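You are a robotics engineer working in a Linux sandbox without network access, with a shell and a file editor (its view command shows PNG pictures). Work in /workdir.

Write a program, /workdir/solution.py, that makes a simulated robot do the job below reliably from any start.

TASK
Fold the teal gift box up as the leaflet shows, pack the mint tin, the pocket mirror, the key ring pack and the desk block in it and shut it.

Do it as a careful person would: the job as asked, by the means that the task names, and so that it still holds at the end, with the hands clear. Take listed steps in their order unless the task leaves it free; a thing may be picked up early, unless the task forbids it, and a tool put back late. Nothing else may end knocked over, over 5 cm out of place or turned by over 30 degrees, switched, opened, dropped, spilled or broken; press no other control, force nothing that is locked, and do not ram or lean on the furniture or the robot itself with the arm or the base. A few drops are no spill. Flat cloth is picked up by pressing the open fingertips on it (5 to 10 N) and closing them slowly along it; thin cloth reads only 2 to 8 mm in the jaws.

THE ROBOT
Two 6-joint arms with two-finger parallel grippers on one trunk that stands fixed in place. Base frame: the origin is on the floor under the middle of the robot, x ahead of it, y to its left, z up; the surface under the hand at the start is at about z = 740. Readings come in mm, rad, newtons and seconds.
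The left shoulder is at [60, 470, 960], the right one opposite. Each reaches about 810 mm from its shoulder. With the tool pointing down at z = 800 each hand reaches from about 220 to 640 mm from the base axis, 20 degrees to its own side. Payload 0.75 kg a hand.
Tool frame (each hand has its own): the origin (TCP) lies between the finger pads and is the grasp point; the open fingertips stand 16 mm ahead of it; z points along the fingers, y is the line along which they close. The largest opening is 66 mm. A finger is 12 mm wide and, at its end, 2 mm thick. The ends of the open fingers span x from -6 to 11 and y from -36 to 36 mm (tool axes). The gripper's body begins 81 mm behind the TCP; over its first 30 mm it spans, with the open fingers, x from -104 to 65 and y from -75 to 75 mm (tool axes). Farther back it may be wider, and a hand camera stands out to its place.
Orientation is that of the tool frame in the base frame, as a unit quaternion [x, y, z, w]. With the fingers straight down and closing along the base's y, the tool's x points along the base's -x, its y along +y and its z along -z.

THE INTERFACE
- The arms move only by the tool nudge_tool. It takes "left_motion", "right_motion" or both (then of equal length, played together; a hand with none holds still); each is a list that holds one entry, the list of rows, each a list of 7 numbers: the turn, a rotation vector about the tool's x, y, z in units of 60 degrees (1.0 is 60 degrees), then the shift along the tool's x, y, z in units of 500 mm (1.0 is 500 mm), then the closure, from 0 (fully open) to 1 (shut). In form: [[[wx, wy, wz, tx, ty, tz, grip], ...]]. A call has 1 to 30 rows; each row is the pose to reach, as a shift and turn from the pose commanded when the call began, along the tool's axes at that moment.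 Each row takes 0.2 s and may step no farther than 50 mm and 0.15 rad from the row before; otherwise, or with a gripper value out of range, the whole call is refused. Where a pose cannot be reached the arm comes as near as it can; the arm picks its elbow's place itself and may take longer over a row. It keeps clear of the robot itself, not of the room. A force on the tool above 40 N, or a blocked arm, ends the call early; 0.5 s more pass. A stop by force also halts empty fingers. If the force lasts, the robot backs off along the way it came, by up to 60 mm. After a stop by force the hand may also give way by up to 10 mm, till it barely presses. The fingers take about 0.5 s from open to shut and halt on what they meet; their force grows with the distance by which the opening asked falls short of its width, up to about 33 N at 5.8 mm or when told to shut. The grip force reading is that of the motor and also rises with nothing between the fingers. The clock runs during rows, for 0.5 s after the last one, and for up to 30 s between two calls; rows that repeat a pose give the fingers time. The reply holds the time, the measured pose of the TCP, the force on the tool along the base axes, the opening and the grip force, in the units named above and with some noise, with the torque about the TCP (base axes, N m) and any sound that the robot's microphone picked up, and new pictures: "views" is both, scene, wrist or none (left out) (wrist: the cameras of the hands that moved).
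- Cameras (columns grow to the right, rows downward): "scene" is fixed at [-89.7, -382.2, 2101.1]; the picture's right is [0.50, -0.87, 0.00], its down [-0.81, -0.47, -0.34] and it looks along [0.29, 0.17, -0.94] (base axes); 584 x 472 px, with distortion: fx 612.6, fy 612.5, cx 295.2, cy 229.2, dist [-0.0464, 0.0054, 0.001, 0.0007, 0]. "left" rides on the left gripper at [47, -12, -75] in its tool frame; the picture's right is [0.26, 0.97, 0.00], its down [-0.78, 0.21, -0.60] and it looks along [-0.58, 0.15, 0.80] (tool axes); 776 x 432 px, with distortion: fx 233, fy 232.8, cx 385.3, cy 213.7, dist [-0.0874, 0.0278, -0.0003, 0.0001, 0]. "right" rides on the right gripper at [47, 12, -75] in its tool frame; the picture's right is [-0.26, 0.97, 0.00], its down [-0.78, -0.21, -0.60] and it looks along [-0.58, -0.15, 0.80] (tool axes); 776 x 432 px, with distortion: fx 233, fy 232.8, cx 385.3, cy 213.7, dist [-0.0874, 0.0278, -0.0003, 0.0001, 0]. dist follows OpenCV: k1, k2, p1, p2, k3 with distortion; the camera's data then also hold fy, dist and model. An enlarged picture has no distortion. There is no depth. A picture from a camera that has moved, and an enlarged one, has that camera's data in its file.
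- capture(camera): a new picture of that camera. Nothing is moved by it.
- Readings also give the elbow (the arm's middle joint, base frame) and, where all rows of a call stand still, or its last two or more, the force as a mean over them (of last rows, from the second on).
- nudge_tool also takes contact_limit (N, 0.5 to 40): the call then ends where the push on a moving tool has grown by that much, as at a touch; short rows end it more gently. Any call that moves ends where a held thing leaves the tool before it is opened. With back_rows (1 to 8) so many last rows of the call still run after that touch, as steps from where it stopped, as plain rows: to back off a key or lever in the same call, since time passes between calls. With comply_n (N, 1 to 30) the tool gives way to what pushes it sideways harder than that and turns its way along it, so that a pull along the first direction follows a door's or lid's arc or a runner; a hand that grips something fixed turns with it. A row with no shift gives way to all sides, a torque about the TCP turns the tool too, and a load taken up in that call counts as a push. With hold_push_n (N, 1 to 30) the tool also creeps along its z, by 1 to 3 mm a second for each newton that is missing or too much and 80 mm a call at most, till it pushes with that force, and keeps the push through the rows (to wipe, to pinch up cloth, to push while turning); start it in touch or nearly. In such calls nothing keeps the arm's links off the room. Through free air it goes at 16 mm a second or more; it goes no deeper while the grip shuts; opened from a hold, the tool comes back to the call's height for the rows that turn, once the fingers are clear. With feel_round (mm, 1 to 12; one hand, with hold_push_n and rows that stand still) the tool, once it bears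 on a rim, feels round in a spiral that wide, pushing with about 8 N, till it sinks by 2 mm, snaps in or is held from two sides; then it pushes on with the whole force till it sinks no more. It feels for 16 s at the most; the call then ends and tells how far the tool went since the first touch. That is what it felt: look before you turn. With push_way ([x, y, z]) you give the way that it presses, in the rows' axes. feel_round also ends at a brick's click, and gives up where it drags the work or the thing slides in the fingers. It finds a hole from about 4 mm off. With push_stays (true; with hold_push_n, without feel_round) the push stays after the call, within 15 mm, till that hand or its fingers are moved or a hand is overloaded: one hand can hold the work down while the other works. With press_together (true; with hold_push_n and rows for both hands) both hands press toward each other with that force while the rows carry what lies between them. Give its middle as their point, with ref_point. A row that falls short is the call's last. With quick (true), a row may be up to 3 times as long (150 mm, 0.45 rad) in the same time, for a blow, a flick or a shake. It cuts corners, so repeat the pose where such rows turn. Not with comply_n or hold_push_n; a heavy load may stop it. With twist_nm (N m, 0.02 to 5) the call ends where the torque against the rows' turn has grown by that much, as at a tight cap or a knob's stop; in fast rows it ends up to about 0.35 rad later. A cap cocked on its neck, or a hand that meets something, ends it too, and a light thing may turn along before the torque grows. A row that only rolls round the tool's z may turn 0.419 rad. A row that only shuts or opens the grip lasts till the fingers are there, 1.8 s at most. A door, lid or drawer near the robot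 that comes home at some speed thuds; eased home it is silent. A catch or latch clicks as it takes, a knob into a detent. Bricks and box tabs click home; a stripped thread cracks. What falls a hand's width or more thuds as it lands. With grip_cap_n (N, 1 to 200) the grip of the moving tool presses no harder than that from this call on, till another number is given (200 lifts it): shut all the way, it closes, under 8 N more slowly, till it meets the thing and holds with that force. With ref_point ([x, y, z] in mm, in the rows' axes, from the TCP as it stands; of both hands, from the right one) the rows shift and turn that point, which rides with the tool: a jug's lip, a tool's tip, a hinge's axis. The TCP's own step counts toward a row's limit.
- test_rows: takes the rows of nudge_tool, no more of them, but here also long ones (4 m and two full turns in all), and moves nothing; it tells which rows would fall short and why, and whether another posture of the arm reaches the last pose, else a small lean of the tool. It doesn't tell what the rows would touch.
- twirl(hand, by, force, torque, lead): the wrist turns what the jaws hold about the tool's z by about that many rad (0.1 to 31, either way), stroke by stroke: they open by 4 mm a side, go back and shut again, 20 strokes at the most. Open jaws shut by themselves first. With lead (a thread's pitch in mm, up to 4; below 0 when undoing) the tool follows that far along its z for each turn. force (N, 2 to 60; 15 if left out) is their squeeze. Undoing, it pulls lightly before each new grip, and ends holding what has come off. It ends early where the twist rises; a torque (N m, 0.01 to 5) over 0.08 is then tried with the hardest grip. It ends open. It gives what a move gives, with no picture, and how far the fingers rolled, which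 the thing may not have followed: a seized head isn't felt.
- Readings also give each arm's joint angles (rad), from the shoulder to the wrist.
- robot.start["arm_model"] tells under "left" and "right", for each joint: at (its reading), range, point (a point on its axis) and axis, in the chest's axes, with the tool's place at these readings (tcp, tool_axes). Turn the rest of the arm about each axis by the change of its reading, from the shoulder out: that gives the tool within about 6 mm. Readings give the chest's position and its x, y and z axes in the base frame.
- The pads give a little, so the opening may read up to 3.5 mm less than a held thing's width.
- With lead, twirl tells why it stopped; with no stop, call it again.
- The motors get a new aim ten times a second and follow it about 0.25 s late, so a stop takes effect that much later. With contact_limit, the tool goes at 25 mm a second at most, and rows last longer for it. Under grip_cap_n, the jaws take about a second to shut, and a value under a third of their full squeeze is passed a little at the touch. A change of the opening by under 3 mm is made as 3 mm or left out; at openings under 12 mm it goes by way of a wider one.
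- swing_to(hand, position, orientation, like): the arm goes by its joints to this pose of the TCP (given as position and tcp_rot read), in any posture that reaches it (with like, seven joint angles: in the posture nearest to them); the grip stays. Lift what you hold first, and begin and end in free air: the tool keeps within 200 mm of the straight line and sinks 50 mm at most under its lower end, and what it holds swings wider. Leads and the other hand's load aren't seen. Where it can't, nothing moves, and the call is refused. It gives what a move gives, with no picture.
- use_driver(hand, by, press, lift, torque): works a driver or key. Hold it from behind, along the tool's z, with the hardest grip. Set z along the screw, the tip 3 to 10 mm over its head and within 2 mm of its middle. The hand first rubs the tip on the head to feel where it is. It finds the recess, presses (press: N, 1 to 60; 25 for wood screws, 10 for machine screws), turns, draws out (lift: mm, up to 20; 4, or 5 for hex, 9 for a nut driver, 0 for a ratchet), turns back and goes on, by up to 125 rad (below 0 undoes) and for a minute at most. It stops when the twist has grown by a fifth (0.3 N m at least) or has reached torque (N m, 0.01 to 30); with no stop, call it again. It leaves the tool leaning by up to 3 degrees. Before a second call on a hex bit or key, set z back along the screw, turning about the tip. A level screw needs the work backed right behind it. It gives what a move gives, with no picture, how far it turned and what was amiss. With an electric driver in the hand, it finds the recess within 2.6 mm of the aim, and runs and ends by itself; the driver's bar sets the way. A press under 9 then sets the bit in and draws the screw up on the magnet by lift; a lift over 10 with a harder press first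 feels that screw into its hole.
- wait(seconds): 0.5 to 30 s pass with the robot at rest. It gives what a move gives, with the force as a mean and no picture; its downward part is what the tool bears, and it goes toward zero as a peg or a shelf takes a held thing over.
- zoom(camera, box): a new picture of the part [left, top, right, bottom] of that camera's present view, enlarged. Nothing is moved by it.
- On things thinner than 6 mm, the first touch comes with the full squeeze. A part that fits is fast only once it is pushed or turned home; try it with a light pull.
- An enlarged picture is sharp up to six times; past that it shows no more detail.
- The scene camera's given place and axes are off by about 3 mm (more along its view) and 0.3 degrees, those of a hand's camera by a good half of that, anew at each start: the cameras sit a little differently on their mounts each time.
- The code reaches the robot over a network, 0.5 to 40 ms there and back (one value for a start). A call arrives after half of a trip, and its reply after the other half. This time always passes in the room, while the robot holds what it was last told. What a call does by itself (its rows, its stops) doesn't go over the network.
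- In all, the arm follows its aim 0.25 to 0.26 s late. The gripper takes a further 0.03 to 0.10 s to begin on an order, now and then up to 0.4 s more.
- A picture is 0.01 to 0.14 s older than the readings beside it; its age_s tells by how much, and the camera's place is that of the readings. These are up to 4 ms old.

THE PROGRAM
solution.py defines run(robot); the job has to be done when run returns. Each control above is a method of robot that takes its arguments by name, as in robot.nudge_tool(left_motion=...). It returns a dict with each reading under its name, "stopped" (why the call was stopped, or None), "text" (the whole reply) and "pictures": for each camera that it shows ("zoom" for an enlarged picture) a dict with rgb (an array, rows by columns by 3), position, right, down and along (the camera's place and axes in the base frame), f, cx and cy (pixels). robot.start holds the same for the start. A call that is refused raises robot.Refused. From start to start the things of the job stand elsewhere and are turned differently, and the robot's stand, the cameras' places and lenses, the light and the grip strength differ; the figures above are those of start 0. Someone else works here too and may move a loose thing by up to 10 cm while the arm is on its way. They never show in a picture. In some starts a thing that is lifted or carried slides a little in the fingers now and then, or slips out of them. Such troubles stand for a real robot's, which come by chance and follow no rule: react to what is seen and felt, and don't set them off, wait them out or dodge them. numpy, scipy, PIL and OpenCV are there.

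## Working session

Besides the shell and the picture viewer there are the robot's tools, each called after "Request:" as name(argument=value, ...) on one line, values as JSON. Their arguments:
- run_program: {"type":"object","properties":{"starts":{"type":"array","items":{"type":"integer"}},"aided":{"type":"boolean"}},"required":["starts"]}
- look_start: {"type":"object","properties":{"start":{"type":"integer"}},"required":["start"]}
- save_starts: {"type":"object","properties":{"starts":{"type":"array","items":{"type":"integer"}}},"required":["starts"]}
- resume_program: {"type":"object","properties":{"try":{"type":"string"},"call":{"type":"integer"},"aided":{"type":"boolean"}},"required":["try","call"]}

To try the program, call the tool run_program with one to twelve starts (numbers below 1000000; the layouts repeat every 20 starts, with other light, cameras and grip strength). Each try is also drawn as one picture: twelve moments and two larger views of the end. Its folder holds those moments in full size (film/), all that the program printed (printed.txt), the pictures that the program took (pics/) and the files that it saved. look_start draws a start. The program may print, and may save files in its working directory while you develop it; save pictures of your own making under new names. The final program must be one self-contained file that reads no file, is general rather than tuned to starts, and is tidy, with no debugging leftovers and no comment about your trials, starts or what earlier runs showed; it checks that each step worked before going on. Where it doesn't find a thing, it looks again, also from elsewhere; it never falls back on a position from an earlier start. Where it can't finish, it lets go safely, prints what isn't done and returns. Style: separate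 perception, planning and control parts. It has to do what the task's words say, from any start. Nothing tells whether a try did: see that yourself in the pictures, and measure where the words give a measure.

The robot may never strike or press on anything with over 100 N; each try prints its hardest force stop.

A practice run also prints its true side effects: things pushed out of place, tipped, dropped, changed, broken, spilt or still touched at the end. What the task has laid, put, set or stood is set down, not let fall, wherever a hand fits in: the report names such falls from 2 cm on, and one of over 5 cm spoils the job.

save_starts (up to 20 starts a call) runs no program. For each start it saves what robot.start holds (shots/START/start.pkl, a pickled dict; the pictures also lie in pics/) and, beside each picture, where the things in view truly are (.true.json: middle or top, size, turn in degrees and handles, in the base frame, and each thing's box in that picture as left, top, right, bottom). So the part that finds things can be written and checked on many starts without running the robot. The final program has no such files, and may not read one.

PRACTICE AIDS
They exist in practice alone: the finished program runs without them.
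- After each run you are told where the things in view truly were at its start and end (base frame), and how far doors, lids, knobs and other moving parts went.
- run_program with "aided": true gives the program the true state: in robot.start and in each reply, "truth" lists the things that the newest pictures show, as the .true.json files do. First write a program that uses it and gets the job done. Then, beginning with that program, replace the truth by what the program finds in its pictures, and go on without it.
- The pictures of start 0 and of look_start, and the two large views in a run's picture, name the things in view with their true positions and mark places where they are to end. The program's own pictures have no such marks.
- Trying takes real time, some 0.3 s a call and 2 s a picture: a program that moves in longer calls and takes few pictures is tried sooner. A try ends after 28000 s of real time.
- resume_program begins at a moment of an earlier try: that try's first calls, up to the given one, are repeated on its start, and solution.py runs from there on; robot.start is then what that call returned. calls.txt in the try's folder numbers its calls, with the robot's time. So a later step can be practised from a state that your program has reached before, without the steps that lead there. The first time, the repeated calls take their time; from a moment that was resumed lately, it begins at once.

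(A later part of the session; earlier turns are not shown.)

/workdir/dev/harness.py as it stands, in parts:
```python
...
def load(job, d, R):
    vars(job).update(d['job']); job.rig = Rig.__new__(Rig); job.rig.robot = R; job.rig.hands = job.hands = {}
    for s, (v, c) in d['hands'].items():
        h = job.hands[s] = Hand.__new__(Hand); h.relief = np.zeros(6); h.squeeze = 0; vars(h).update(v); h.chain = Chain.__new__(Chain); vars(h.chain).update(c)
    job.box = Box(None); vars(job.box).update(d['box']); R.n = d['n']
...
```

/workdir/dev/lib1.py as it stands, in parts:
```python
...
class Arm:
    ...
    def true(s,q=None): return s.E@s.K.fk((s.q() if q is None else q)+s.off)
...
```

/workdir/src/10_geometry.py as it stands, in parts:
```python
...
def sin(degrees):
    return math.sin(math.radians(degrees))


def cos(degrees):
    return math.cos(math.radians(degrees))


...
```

View /workdir/runs/057_start10/pics/695_zoom.png

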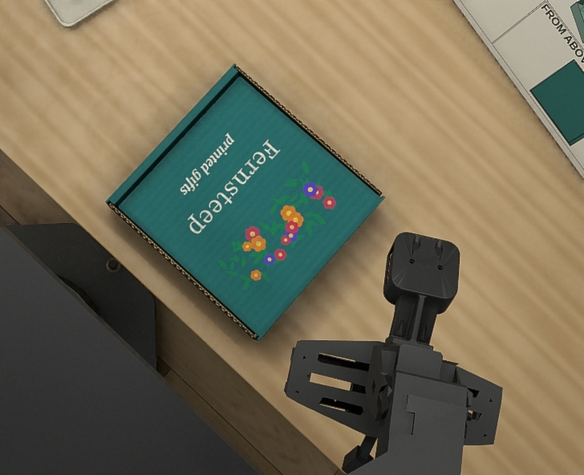

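```bash
cd /workdir; cat dev/vis1.py; cat dev/s1.py; grep -n "def st_try" -A75 runs/044_start10/solution.py; cat dev/dry.py
```

```text
def tf(T,P): return apply(T,P)
def twist2(v,c): return pose(v[:3]+c-from_rotvec(v[3:])@c,from_rotvec(v[3:]))
Rot=Rotation
TH=3.0
HALF=[(0,-205.6),(36,-205.6),(37.5,-208.5),(69,-208.5),(70.4,-205.6),(90.7,-205.6),(93.8,-158),(93.8,-151.6),(97.8,-151.6),(97.8,-101),None,(99.2,-157.2),(134,-157.2),(144,-136.8),(144,-98),(146.2,-98),(146.2,99.6),(144,99.6),(144,136.8),(134,156.4),(99.2,156.4),None,(92.6,159.2),(105,165),(118,178),(134,204.8),(134,322.8),(93,338.4),(92.6,346),(87,346),(75.6,388),(0,388)]
SLOT=[(34.8,-96.8),(34.8,-92),(71.6,-92),(71.6,-96.8),(34.8,-96.8)]
def outline(step=5):
    P=[];N=[];I=[]
    k=0
    for line in (HALF,SLOT):
        for a,b in zip(line,line[1:]):
            k+=1
            if a is None or b is None: continue
            a,b=np.array(a,float),np.array(b,float);L=np.linalg.norm(b-a)
            if L<8: continue
            n=max(1,int(L/step));d=(b-a)/L
            for t in (np.arange(n)+.5)/n:
                for s in (1,-1):
                    p=a+(b-a)*t;P.append([p[0]*s,p[1],0]);N.append([d[1]*s,-d[0],0]);I.append(k*s)
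    return np.array(P),np.array(N),np.array(I)
def campose(pic): return pose(pic['position'],Rot.from_matrix(np.stack([pic['right'],pic['down'],pic['along']],1)).as_matrix())
def lens(pic,Q):
    z=np.maximum(Q[:,2],1e-3);x=Q[:,0]/z;y=Q[:,1]/z
    if 'dist' in pic:
        k1,k2,p1,p2,k3=pic['dist'];r2=np.minimum(x*x+y*y,6);k=1+k1*r2+k2*r2*r2+k3*r2**3
        x,y=x*k+2*p1*x*y+p2*(r2+2*x*x),y*k+p1*(r2+2*y*y)+2*p2*x*y
    return np.stack([pic['cx']+pic['f']*x,pic['cy']+pic.get('fy',pic['f'])*y],-1)
def fit_flat(pic,X,radii=(40,30,20,12,8,5,4,3,3),draw=None):
    # X: box -> camera
    rgb=cv2.GaussianBlur(pic['rgb'].astype(np.float32),(0,0),0.7)
    r,g,bl=rgb[...,0],rgb[...,1],rgb[...,2]
    teal=(g-r)/(g+r+20)
    img=np.dstack([teal,r,g-r])
    P0,N,I=outline();h,w=r.shape
    for rad in radii:
        eye=inv(X)[:3,3]
        P=P0.copy();P[:,2]=np.where(((eye-P0)*N).sum(1)>0,0,TH)
        Q=tf(X,P);u=lens(pic,Q);D=np.cross([0,0,1],N)
        t=lens(pic,tf(X,P+D*.5))-u;n=np.stack([t[:,1],-t[:,0]],1);n/=np.linalg.norm(n,axis=1)[:,None]+1e-9
        n*=np.sign(((lens(pic,tf(X,P+N*.5))-u)*n).sum(1))[:,None]
        s=np.arange(-rad-3,rad+3.01,.5)
        S=(u[:,None]+n[:,None]*s[None,:,None]).astype(np.float32)
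        V=cv2.remap(img,S,None,cv2.INTER_LINEAR,borderValue=(0,0,0))
        tin=V[:,:-12,0];tout=V[:,12:,0];rout=V[:,12:,1]
        G=(V[:,7:-5,1]-V[:,5:-7,1])
        ok=(tin>.13)&(tout<.03)&(rout>60)
        sc=np.where(ok,G,0);k=np.clip(sc.argmax(1),1,sc.shape[1]-2);a=np.arange(len(k))
        g0,g1,g2=G[a,k-1],G[a,k],G[a,k+1]
        d=s[6:-6][k]+.5*np.clip((g0-g2)/(2*(g0-2*g1+g2)-1e-6),-1,1)
        good=(sc[a,k]>6)&(Q[:,2]>20)&(u[:,0]>2)&(u[:,0]<w-3)&(u[:,1]>2)&(u[:,1]<h-3)
        if good.sum()<12: return X,0,9
        c=np.array([0,0,100.])
        J=np.stack([((lens(pic,tf(twist2(np.eye(6)[j]*e,c),Q))-u)*n).sum(1)/e for j,e in enumerate([.1]*3+[1e-3]*3)],1)[good];d=d[good]
        x=np.zeros(6);L=np.diag([1/10**2]*3+[1/.1**2]*3)*rad
        for _ in range(6):
            wt=1/(1+((d-J@x)/(rad*.2))**2)**2
            x=np.linalg.solve(J.T@(J*wt[:,None])+L,J.T@(wt*d))
        X=twist2(x,c)@X
    res=d-J@x
    if draw is not None:
        im=pic['rgb'].copy()
        for p in lens(pic,tf(X,P))[Q[:,2]>20]: cv2.circle(im,tuple(map(int,np.clip(p,-1e4,1e4))),1,(255,0,0),-1)
        for p in u[good]: cv2.circle(im,tuple(map(int,p)),1,(255,255,0),-1)
        draw.append(im)
    fit_flat.info=(I[good],res,Q[good,2]/pic['f'],np.linalg.inv(J.T@(J*wt[:,None])/.4**2+L))
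    return X,good.sum(),np.median(np.abs(res))
def st_ears(j):
    j.carry(370, -190, 180)
    for n in ('right front ear', 'left front ear', 'left back ear', 'right back ear'): j.fold_ear(n)
STAGES = [('cal', dev_calibrate), ('slide', lambda j: j.slide(min(j.box.frame[0, 3], 335), min(j.box.frame[1, 3], -190))),
          ('far', lambda j: j.fold_flap(['left side'], 88)),
          ('near', lambda j: (j.carry(386, -200, 174), j.fold_flap(['right side'], 88, along=-65))),
          ('sides', lambda j: None),
          ('ears', st_ears),
          ('inner', lambda j: j.fold_flap(['wall top', 'inner wall'], 58, roll=34)),
          ('raise', lambda j: (j.carry(330, -205, 180), j.raise_front(False))),
          ('front', lambda j: (j.carry(310, -145, 180), j.raise_front(True))),
          ]
1176:def st_try(self):
1177-    left = self.hands['left']; right = self.hands['right']
1178-    self.carry(335, -140, 180)
1179-    sign = self.choose('left', (1, -1), lambda sign: FrontWall(self.box, sign).raise_wall())
1180-    hold = Hold(self.box, (30, 45), self.box.direction(Y))
1181-    self.rig.travel('right', hold.above().tool, 0, height=90)
1182-    self.rig.move(right=hold.take())
1183-    self.rig.travel('left', FrontWall(self.box, sign, 70).entry(90).tool, MAX_OPENING)
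1184-    self.look('left')
1185-    plan = FrontWall(self.box, sign, 70)
1186-    self.rig.move(left=[plan.entry(70), plan.entry(8), plan.entry(8)], grip_cap_n=200)
1187-    self.rig.trim('left')
1188-    N = ['front wall', 'wall top', 'inner wall', 'left side', 'right side']
1189-    def play(steps, trims=0, show=True, **k):
1190-        self.rig.move(left=steps, right=[hold.press(-0.5 * step.wrench[:3] * [1, 1, 0]) for step in steps], **k)
1191-        for _ in range(trims):
1192-            if gap(left.tool, left.aimed_tool)[0] > 2.5: self.rig.trim('left')
1193-        if show:
1194-            log('   L', left.tool[:3, 3] - left.aimed_tool[:3, 3], np.degrees(left.joints - left.aim), left.force, 'w', left.width, left.squeeze); self.dev_angle(N, 'left')
1195-    play(plan.scoop() + plan.raise_wall(), 1)
1196-    steps = plan.roll_over()
1197-    play(steps[:6]); play(steps[6:8]); play(steps[8:])
1198-    play([plan.step((1.5, 24), 0, 9.4, (0, -6), 0, rows=4)] * 3, grip_cap_n=12)
1199-    self.rig.move(right=hold.leave())
1200-    R = tool_axes(self.box.direction([1, .3, 0]), self.box.direction(Y), 28)
1201-    self.rig.travel('right', fingertip(self.box.point(-84, -96, 100), R).tool, 0, height=110)
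1202-    self.look('right')
1203-    p = self.box.point(-84, -96, 56)
1204-    self.rig.move(right=[fingertip(p + 6 * UP, R, rows=3)] * 2); self.rig.trim('right')
1205-    def show(f): log('   R', f, right.tool[:3, 3] - right.aimed_tool[:3, 3], right.force, 'L', left.tool[:3, 3] - left.aimed_tool[:3, 3], left.force, left.width, left.squeeze); self.dev_angle(N, 'right')
1206-    for f in (16, 26, 34, 40):
1207-        try: self.rig.move(right=[fingertip(p - f / 12 * UP, R, push=-f * UP, rows=3)] * 2)
1208-        except Stopped as e: log(e); break
1209-        show(f)
1210-    for z, f in ((18, 20), (10, 28)):
1211-        self.rig.move(left=[plan.step((1.5, z), 0, 9.4, (0, -f), 0, rows=4)] * 2); show(0)
1212-    self.rig.move(right=[fingertip(p + 5 * UP, R, rows=5), fingertip(p + 50 * UP, R), fingertip(p + 80 * UP + self.box.direction(Y) * 150, R)])
1213-    self.rig.move(left=[plan.step((1.5, 16), 0, 9.4, (0, 0), 0, rows=4)] + plan.leave()[1:]); self.dev_angle(N, 'left')
1214-    self.park('right'); self.park('left')
1215-STAGES = [('front', None), ('try', st_try)]
# kinematic dry run of solution.py.  usage: dry.py START | runs/NNN/ck_x.pkl
import sys,pickle,os,numpy as np
from scipy.spatial.transform import Rotation as Rot
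arg=sys.argv[1];ck=None if arg.isdigit() else os.path.abspath(arg);os.makedirs('/tmp/dry',exist_ok=True);os.chdir('/tmp/dry')
g={'DRY':ck};exec(open('/workdir/solution.py').read(),g)
if ck: start={'time_s':1}
else:
    import json
    start=pickle.load(open(f'/workdir/shots/{arg}/start.pkl','rb'));start['truth']=json.load(open(f'/workdir/shots/{arg}/pics/000_scene.true.json'))['things']
class R:
    def __getattr__(s,n): return lambda **k:{'stopped':None,'text':'','pictures':{'zoom':None,'left':None,'right':None,'scene':None}}
r=R();r.start=start
def note(s,r):
    for h in s.hands.values(): h.joints=h.aim;h.reading=h.chain.forward(h.aim);h.width=h.opening
    return r
g['Rig'].note=note
def look(j,side):
    for n,v in g.get('DRYFOLD',lambda j:{})(j).items(): j.box.angles[n]=v
def angle(j,names,side=None):
    for n in names: j.box.angles[n]=min(j.box.angles[n]+(20 if 'ear' not in n else 42)/len(names),102 if n=="lid flap" else 92)
g['Job'].look=look;g['Job'].dev_angle=angle
g['run'](r);print(open('out.txt').read()[-300:]);print('dry ok')
```

```bash
cd /workdir
for d in runs/0*; do n=$(ls $d/look_*.pkl 2>/dev/null | wc -l); [ $n -gt 0 ] && echo -n "$(basename $d):$n "; done; echo
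python3 - <<'EOF'
import pickle,glob,cv2,numpy as np
fs=[sorted(glob.glob('runs/039*/look_*.pkl'))[i] for i in (1,6,10,14)]+[sorted(glob.glob('runs/056*/look_*.pkl'))[i] for i in (1,7,11,14)]
ims=[]
for f in fs:
    d=pickle.load(open(f,'rb'));ims.append(d['pic']['rgb']);print(f,{k:round(v) for k,v in d['angles'].items() if abs(v)>1})
print(d['pic'].keys())
M=np.vstack([np.hstack(ims[i:i+2]) for i in range(0,8,2)])
cv2.imwrite('pics/m.png',M[...,::-1])
EOF
```

```text
025_start10:13 027_start10:9 028_start10:5 029_start10:5 030_start10:8 031_start10:12 033_start10:9 034_start10:22 035_start10:5 036_start10:1 037_start10:9 038_start10:4 039_start10:24 040_start10:1 041_start10:1 042_start10:1 043_start10:1 044_start10:2 045_start10:15 046_start10:1 047_start10:8 048_start10:3 050_start10:7 051_start10:1 056_start10:16 
runs/039_start10/look_0128.pkl {'right side': 83, 'left side': 79, 'right front ear': -8, 'right back ear': -8, 'left back ear': -1}
runs/039_start10/look_0170.pkl {'right side': 89, 'left side': 91, 'right front ear': -34, 'left front ear': -29, 'right back ear': -34, 'left back ear': -29}
runs/039_start10/look_0193.pkl {'right side': 87, 'left side': 92, 'right front ear': 80, 'left front ear': 54, 'right back ear': -34, 'left back ear': -29}
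runs/039_start10/look_0216.pkl {'right side': 87, 'left side': 89, 'right front ear': 80, 'left front ear': 72, 'right back ear': -34, 'left back ear': 69}
runs/056_start10/look_0450.pkl {'front wall': 90, 'wall top': 84, 'inner wall': 95, 'right side': 89, 'left side': 89, 'right front ear': 90, 'left front ear': 90, 'right back ear': 75, 'left back ear': 73, 'left lid wing': 79}
runs/056_start10/look_0509.pkl {'front wall': 90, 'wall top': 84, 'inner wall': 95, 'right side': 89, 'left side': 89, 'right front ear': 90, 'left front ear': 90, 'right back ear': 75, 'left back ear': 73, 'right lid wing': 90, 'left lid wing': 94}
runs/056_start10/look_0547.pkl {'front wall': 90, 'wall top': 84, 'inner wall': 95, 'lid flap': 78, 'right side': 89, 'left side': 89, 'right front ear': 90, 'left front ear': 90, 'right back ear': 74, 'left back ear': 72, 'right lid wing': 90, 'left lid wing': 94}
runs/056_start10/look_0573.pkl {'front wall': 90, 'wall top': 84, 'inner wall': 95, 'lid flap': 82, 'right side': 89, 'left side': 89, 'right front ear': 90, 'left front ear': 90, 'right back ear': 100, 'left back ear': 72, 'right lid wing': 90, 'left lid wing': 94}
dict_keys(['position', 'right', 'down', 'along', 'f', 'cx', 'cy', 'fy', 'dist', 'model', 'age_s', 'rgb'])
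```

View /workdir/pics/m.png

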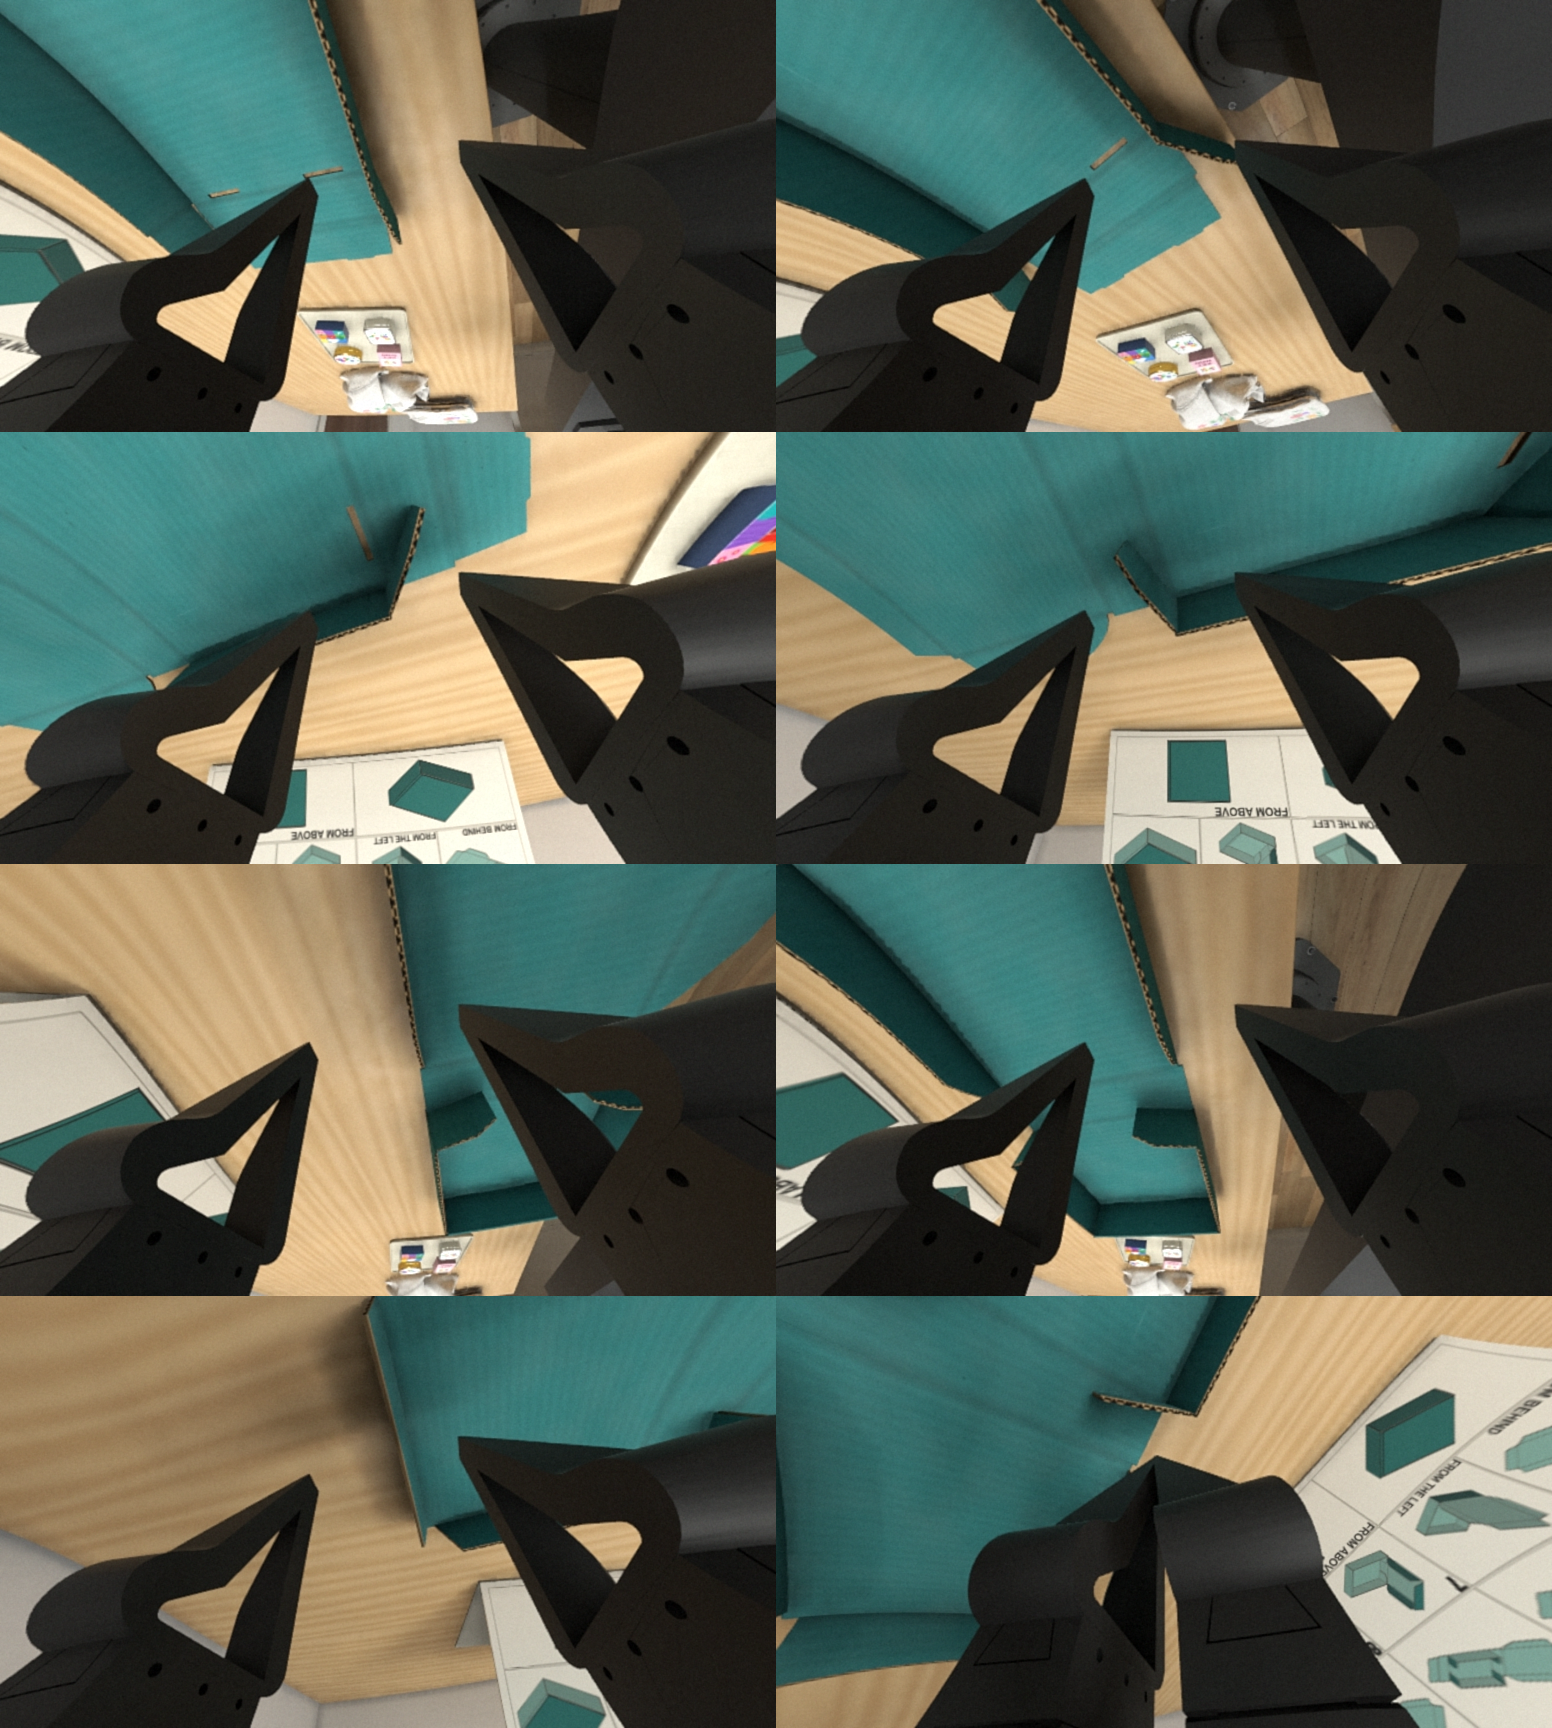

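```bash
cd /workdir; grep -h '^cal' runs/025*/out.txt; python3 - <<'EOF'
import pickle,glob,cv2,numpy as np,json
np.set_printoptions(precision=0,suppress=True,linewidth=200)
for s in range(20):
    T={t['name']:t for t in json.load(open(f'shots/{s}/pics/000_scene.true.json'))['things']}
    b=T.get('teal gift box');tr=T.get('order tray')
    out=f"{s} box {np.array(b['centre'][:2])} {b['yaw']%360:.0f}"
    if tr:
        c=np.array(tr['centre'][:2]);a=np.radians(tr['yaw']);R=np.array([[np.cos(a),-np.sin(a)],[np.sin(a),np.cos(a)]])
        P=c+np.array([[i*tr['size'][0]/2,j*tr['size'][1]/2] for i in(-1,1) for j in (-1,1)])@R.T
        out+=f" tray {c} {tr['yaw']:.0f} low {P[P[:,1].argmin()]}"
    for n in ('mint tin','pocket mirror','key ring pack','desk block'):
        if n in T: out+=f" {n[:1]}{np.array(T[n]['centre'][:2]+[T[n]['yaw']])}"
    print(out)
print({n:T[n]['size'] for n in T if 'gift' not in n and 'size' in T[n]})
EOF
python3 - <<'EOF'
import pickle,glob,cv2,numpy as np,json
ims=[]
for s,c in ((0,'scene'),(3,'scene'),(7,'scene'),(12,'scene'),(1,'right'),(5,'right'),(9,'left'),(17,'left')):
    im=pickle.load(open(f'/workdir/shots/{s}/start.pkl','rb'))['pictures'][c]['rgb']
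    f=cv2.GaussianBlur(im.astype(np.float32),(0,0),.7);r,g,b=f.transpose(2,0,1)
    teal=(g-r)/(g+r+20)>.18
    other=~teal&(((r-b)>.2*r+8)|(r>115))
    o=np.zeros_like(im);o[teal]=(0,255,255);o[other]=(255,160,0)
    ims.append(cv2.resize(np.vstack([im,o]),(388,500),interpolation=cv2.INTER_AREA))
cv2.imwrite('/workdir/pics/m.png',np.vstack([np.hstack(ims[:4]),np.hstack(ims[4:])])[...,::-1])
EOF
```

```text
cal [ 0.8 -1.5  1.6  1.1 -3.8 -3.2] [ 0.  -1.5 -1.4] [-0.2  0.8 -1.1 -1.3  2.2  1.9] [-0.2  0.7  4.6] [1.5 1.  0.6]
cal [ 0.1 -0.  -0.2  0.2  0.   0.3] [ 0.5 -0.  -1.3] [ 0.7  0.1  0.1 -2.1 -1.   3. ] [ 0.  -2.1  0.1] [0.2 0.5 0.4]
0 box [ 296. -215.] 185 tray [388. 152.] 51 low [420.  17.] m[404.  89.  54.] p[372. 216.  71.] k[323. 151.  48.] d[453. 151.  47.]
1 box [ 315. -196.] 167 tray [350. 120.] -90 low [240.  35.] m[298. 160. -87.] p[402.  80. -70.] k[400. 162. -93.] d[298.  80. -94.]
2 box [ 350. -127.] 167 tray [434. 244.] -33 low [445. 105.] m[372. 222. -30.] p[496. 267. -13.] k[425. 309. -36.] d[440. 179. -37.]
3 box [ 319. -169.] 170 tray [390. 212.] -103 low [478. 104.] m[ 349.  263. -100.] p[431. 161. -83.] k[ 448.  241. -106.] d[ 330.  185. -107.]
4 box [ 328. -100.] 165 tray [350. 220.] -90 low [240. 135.] m[298. 260. -87.] p[402. 180. -70.] k[400. 262. -93.] d[298. 180. -94.]
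5 box [ 289. -190.] 170 tray [350. 170.] -90 low [240.  85.] m[298. 210. -87.] p[402. 130. -70.] k[400. 212. -93.] d[298. 130. -94.]
6 box [ 385. -257.] 156 tray [438. 153.] -63 low [379.  27.] m[374. 165. -60.] p[503. 141. -43.] k[464. 213. -66.] d[410.  94. -67.]
7 box [ 307. -256.] 175 tray [384. 165.] 136 low [369.  27.] m[449. 175. 139.] p[319. 155. 156.] k[380. 100. 133.] d[391. 230. 132.]
8 box [ 359. -234.] 151 tray [393. 162.] -143 low [391.  23.] m[ 393.  227. -140.] p[ 393.   96. -123.] k[ 457.  147. -146.] d[ 330.  179. -147.]
9 box [ 290. -250.] 198 tray [350. 120.] -90 low [240.  35.] m[298. 160. -87.] p[402.  80. -70.] k[400. 162. -93.] d[298.  80. -94.]
10 box [ 406. -191.] 162 tray [480. 217.] -13 low [538.  91.] m[429. 176. -10.] p[531. 258.   7.] k[451. 276. -16.] d[507. 157. -17.]
11 box [ 404. -222.] 163 tray [443. 123.] -80 low [349.  20.] m[385. 153. -77.] p[502.  93. -60.] k[485. 173. -83.] d[399.  74. -84.]
12 box [ 363. -276.] 180 tray [367. 120.] 95 low [265.  26.] m[422.  84.  98.] p[312. 155. 115.] k[320.  74.  92.] d[415. 164.  91.]
13 box [ 417. -102.] 159 tray [450. 220.] -90 low [340. 135.] m[398. 260. -87.] p[502. 180. -70.] k[500. 262. -93.] d[398. 180. -94.]
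14 box [384. -36.] 183 tray [400. 270.] -90 low [290. 185.] m[348. 310. -87.] p[452. 230. -70.] k[450. 312. -93.] d[348. 230. -94.]
15 box [ 377. -240.] 196 tray [349.  87.] -89 low [241.   0.] m[297. 126. -86.] p[402.  48. -69.] k[399. 130. -92.] d[298.  46. -93.]
16 box [ 347. -155.] 168 tray [326. 209.] -173 low [255.  89.] m[ 359.  266. -170.] p[ 292.  153. -153.] k[ 373.  165. -176.] d[ 280.  256. -177.]
17 box [ 373. -258.] 181 tray [420.  87.] -108 low [498. -28.] m[ 383.  142. -105.] p[457.  33. -88.] k[ 481.  112. -111.] d[ 358.   65. -112.]
18 box [ 305. -254.] 178 tray [400. 149.] -14 low [456.  22.] m[348. 108. -11.] p[451. 190.   6.] k[371. 207. -17.] d[426.  89. -18.]
19 box [ 384. -186.] 192 tray [350. 170.] -90 low [240.  85.] m[298. 210. -87.] p[402. 130. -70.] k[400. 212. -93.] d[298. 130. -94.]
{'mint tin': [44.0, 59.0, 17.0], 'pocket mirror': [56.0, 56.0, 16.0], 'key ring pack': [42.0, 70.0, 17.0], 'desk block': [46.0, 46.0, 17.0], 'order tray': [170.0, 220.0, 8.0]}
```

View /workdir/pics/m.png

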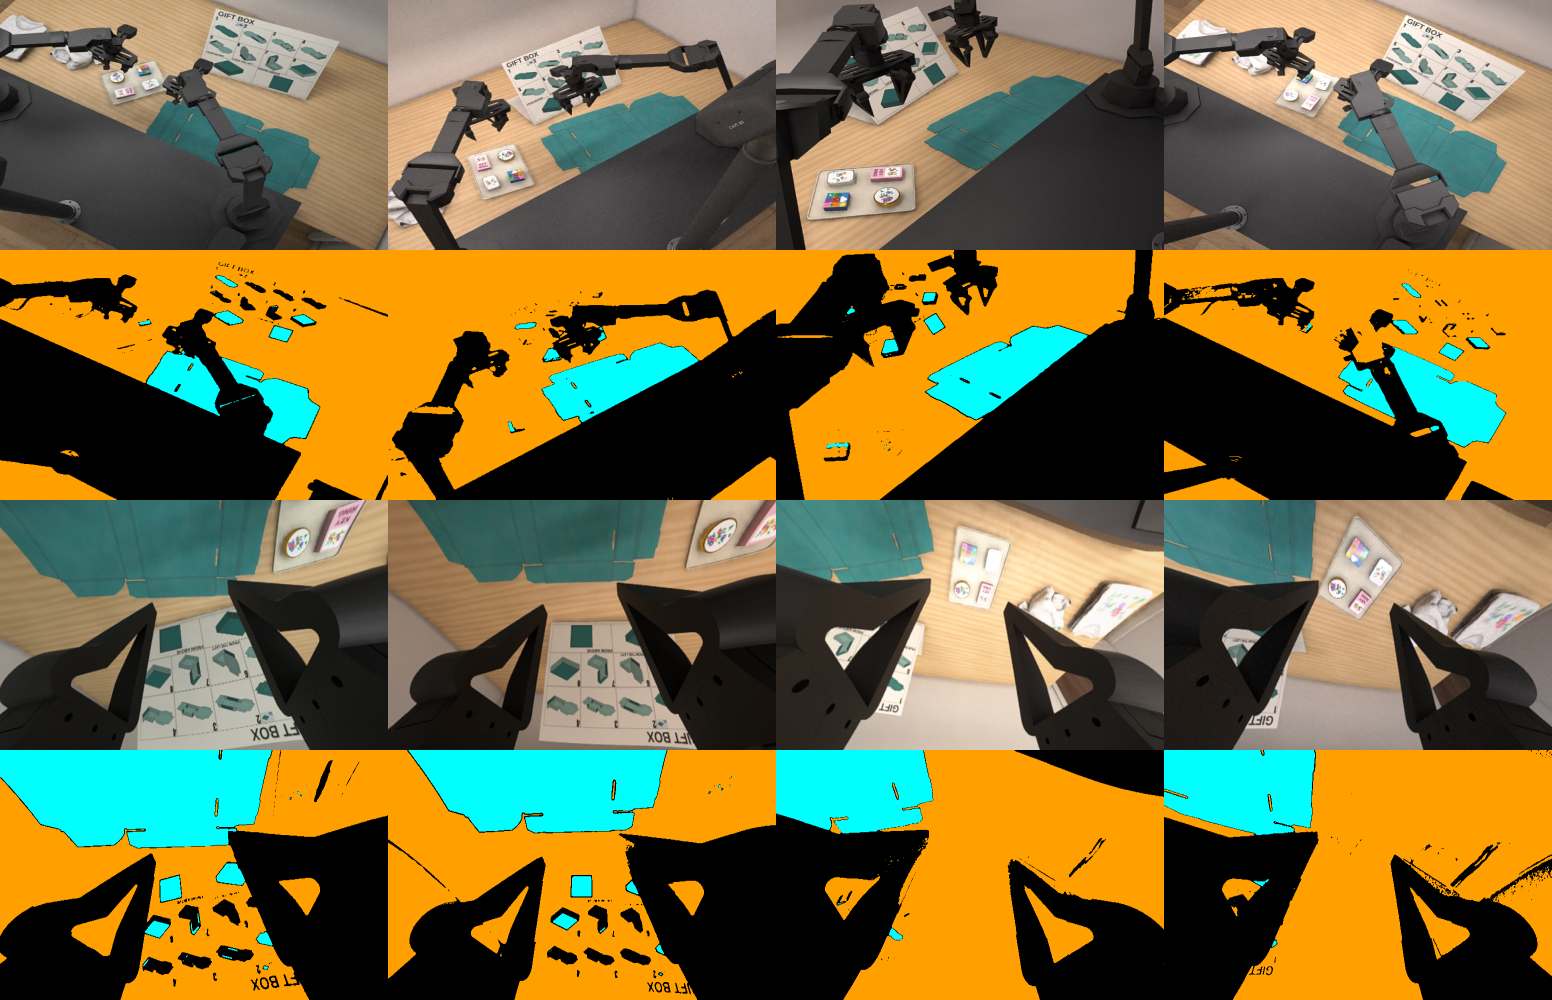

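```bash
cd /workdir; python3 - <<'EOF'
import pickle,glob,cv2,numpy as np,json
np.set_printoptions(precision=0,suppress=True,linewidth=200)
ims=[]
for s in range(20):
    p=pickle.load(open(f'/workdir/shots/{s}/start.pkl','rb'))['pictures']['scene']
    print(s,np.array(p['position']),round(p['f']),p['rgb'].shape[:2],end=' | ')
    ims.append(cv2.resize(p['rgb'],(300,240),interpolation=cv2.INTER_AREA))
cv2.imwrite('/workdir/pics/m.png',np.vstack([np.hstack(ims[i:i+5]) for i in range(0,20,5)])[...,::-1])
EOF
cat runs/057_start10/pics/695_zoom.json | tr -d ' \n' | cut -c1-500
```

```text
0 [ -90. -382. 2101.] 613 (472, 584) | 1 [ -73.  169. 1626.] 554 (472, 584) | 2 [ 204.  140. 1795.] 472 (472, 584) | 3 [-310.  397. 1889.] 613 (472, 584) | 4 [-248.  339. 1495.] 532 (472, 584) | 5 [ -35.  178. 2062.] 613 (472, 584) | 6 [ -40.  265. 1618.] 586 (472, 584) | 7 [-141.  451. 1425.] 590 (472, 584) | 8 [  36. -775. 1598.] 440 (472, 584) | 9 [-108. -419. 2123.] 613 (472, 584) | 10 [ 236. -208. 1831.] 416 (472, 584) | 11 [  15. -483. 2066.] 609 (472, 584) | 12 [  91. -278. 1830.] 469 (472, 584) | 13 [ 143. -589. 1630.] 418 (472, 584) | 14 [ 291.  348. 1753.] 526 (472, 584) | 15 [-372.  573. 1632.] 613 (472, 584) | 16 [ 155. -410. 1772.] 442 (472, 584) | 17 [   9. -302. 2116.] 613 (472, 584) | 18 [  98. -252. 1833.] 550 (472, 584) | 19 [ 117. -336. 1832.] 507 (472, 584) | {"position":[235.9,-208.0,1830.6],"right":[0.6798,-0.7334,0.0],"down":[-0.7194,-0.6667,-0.1949],"along":[0.143,0.1325,-0.9808],"f":1029.5,"cx":209.7,"cy":127.9,"age_s":0.046}
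```

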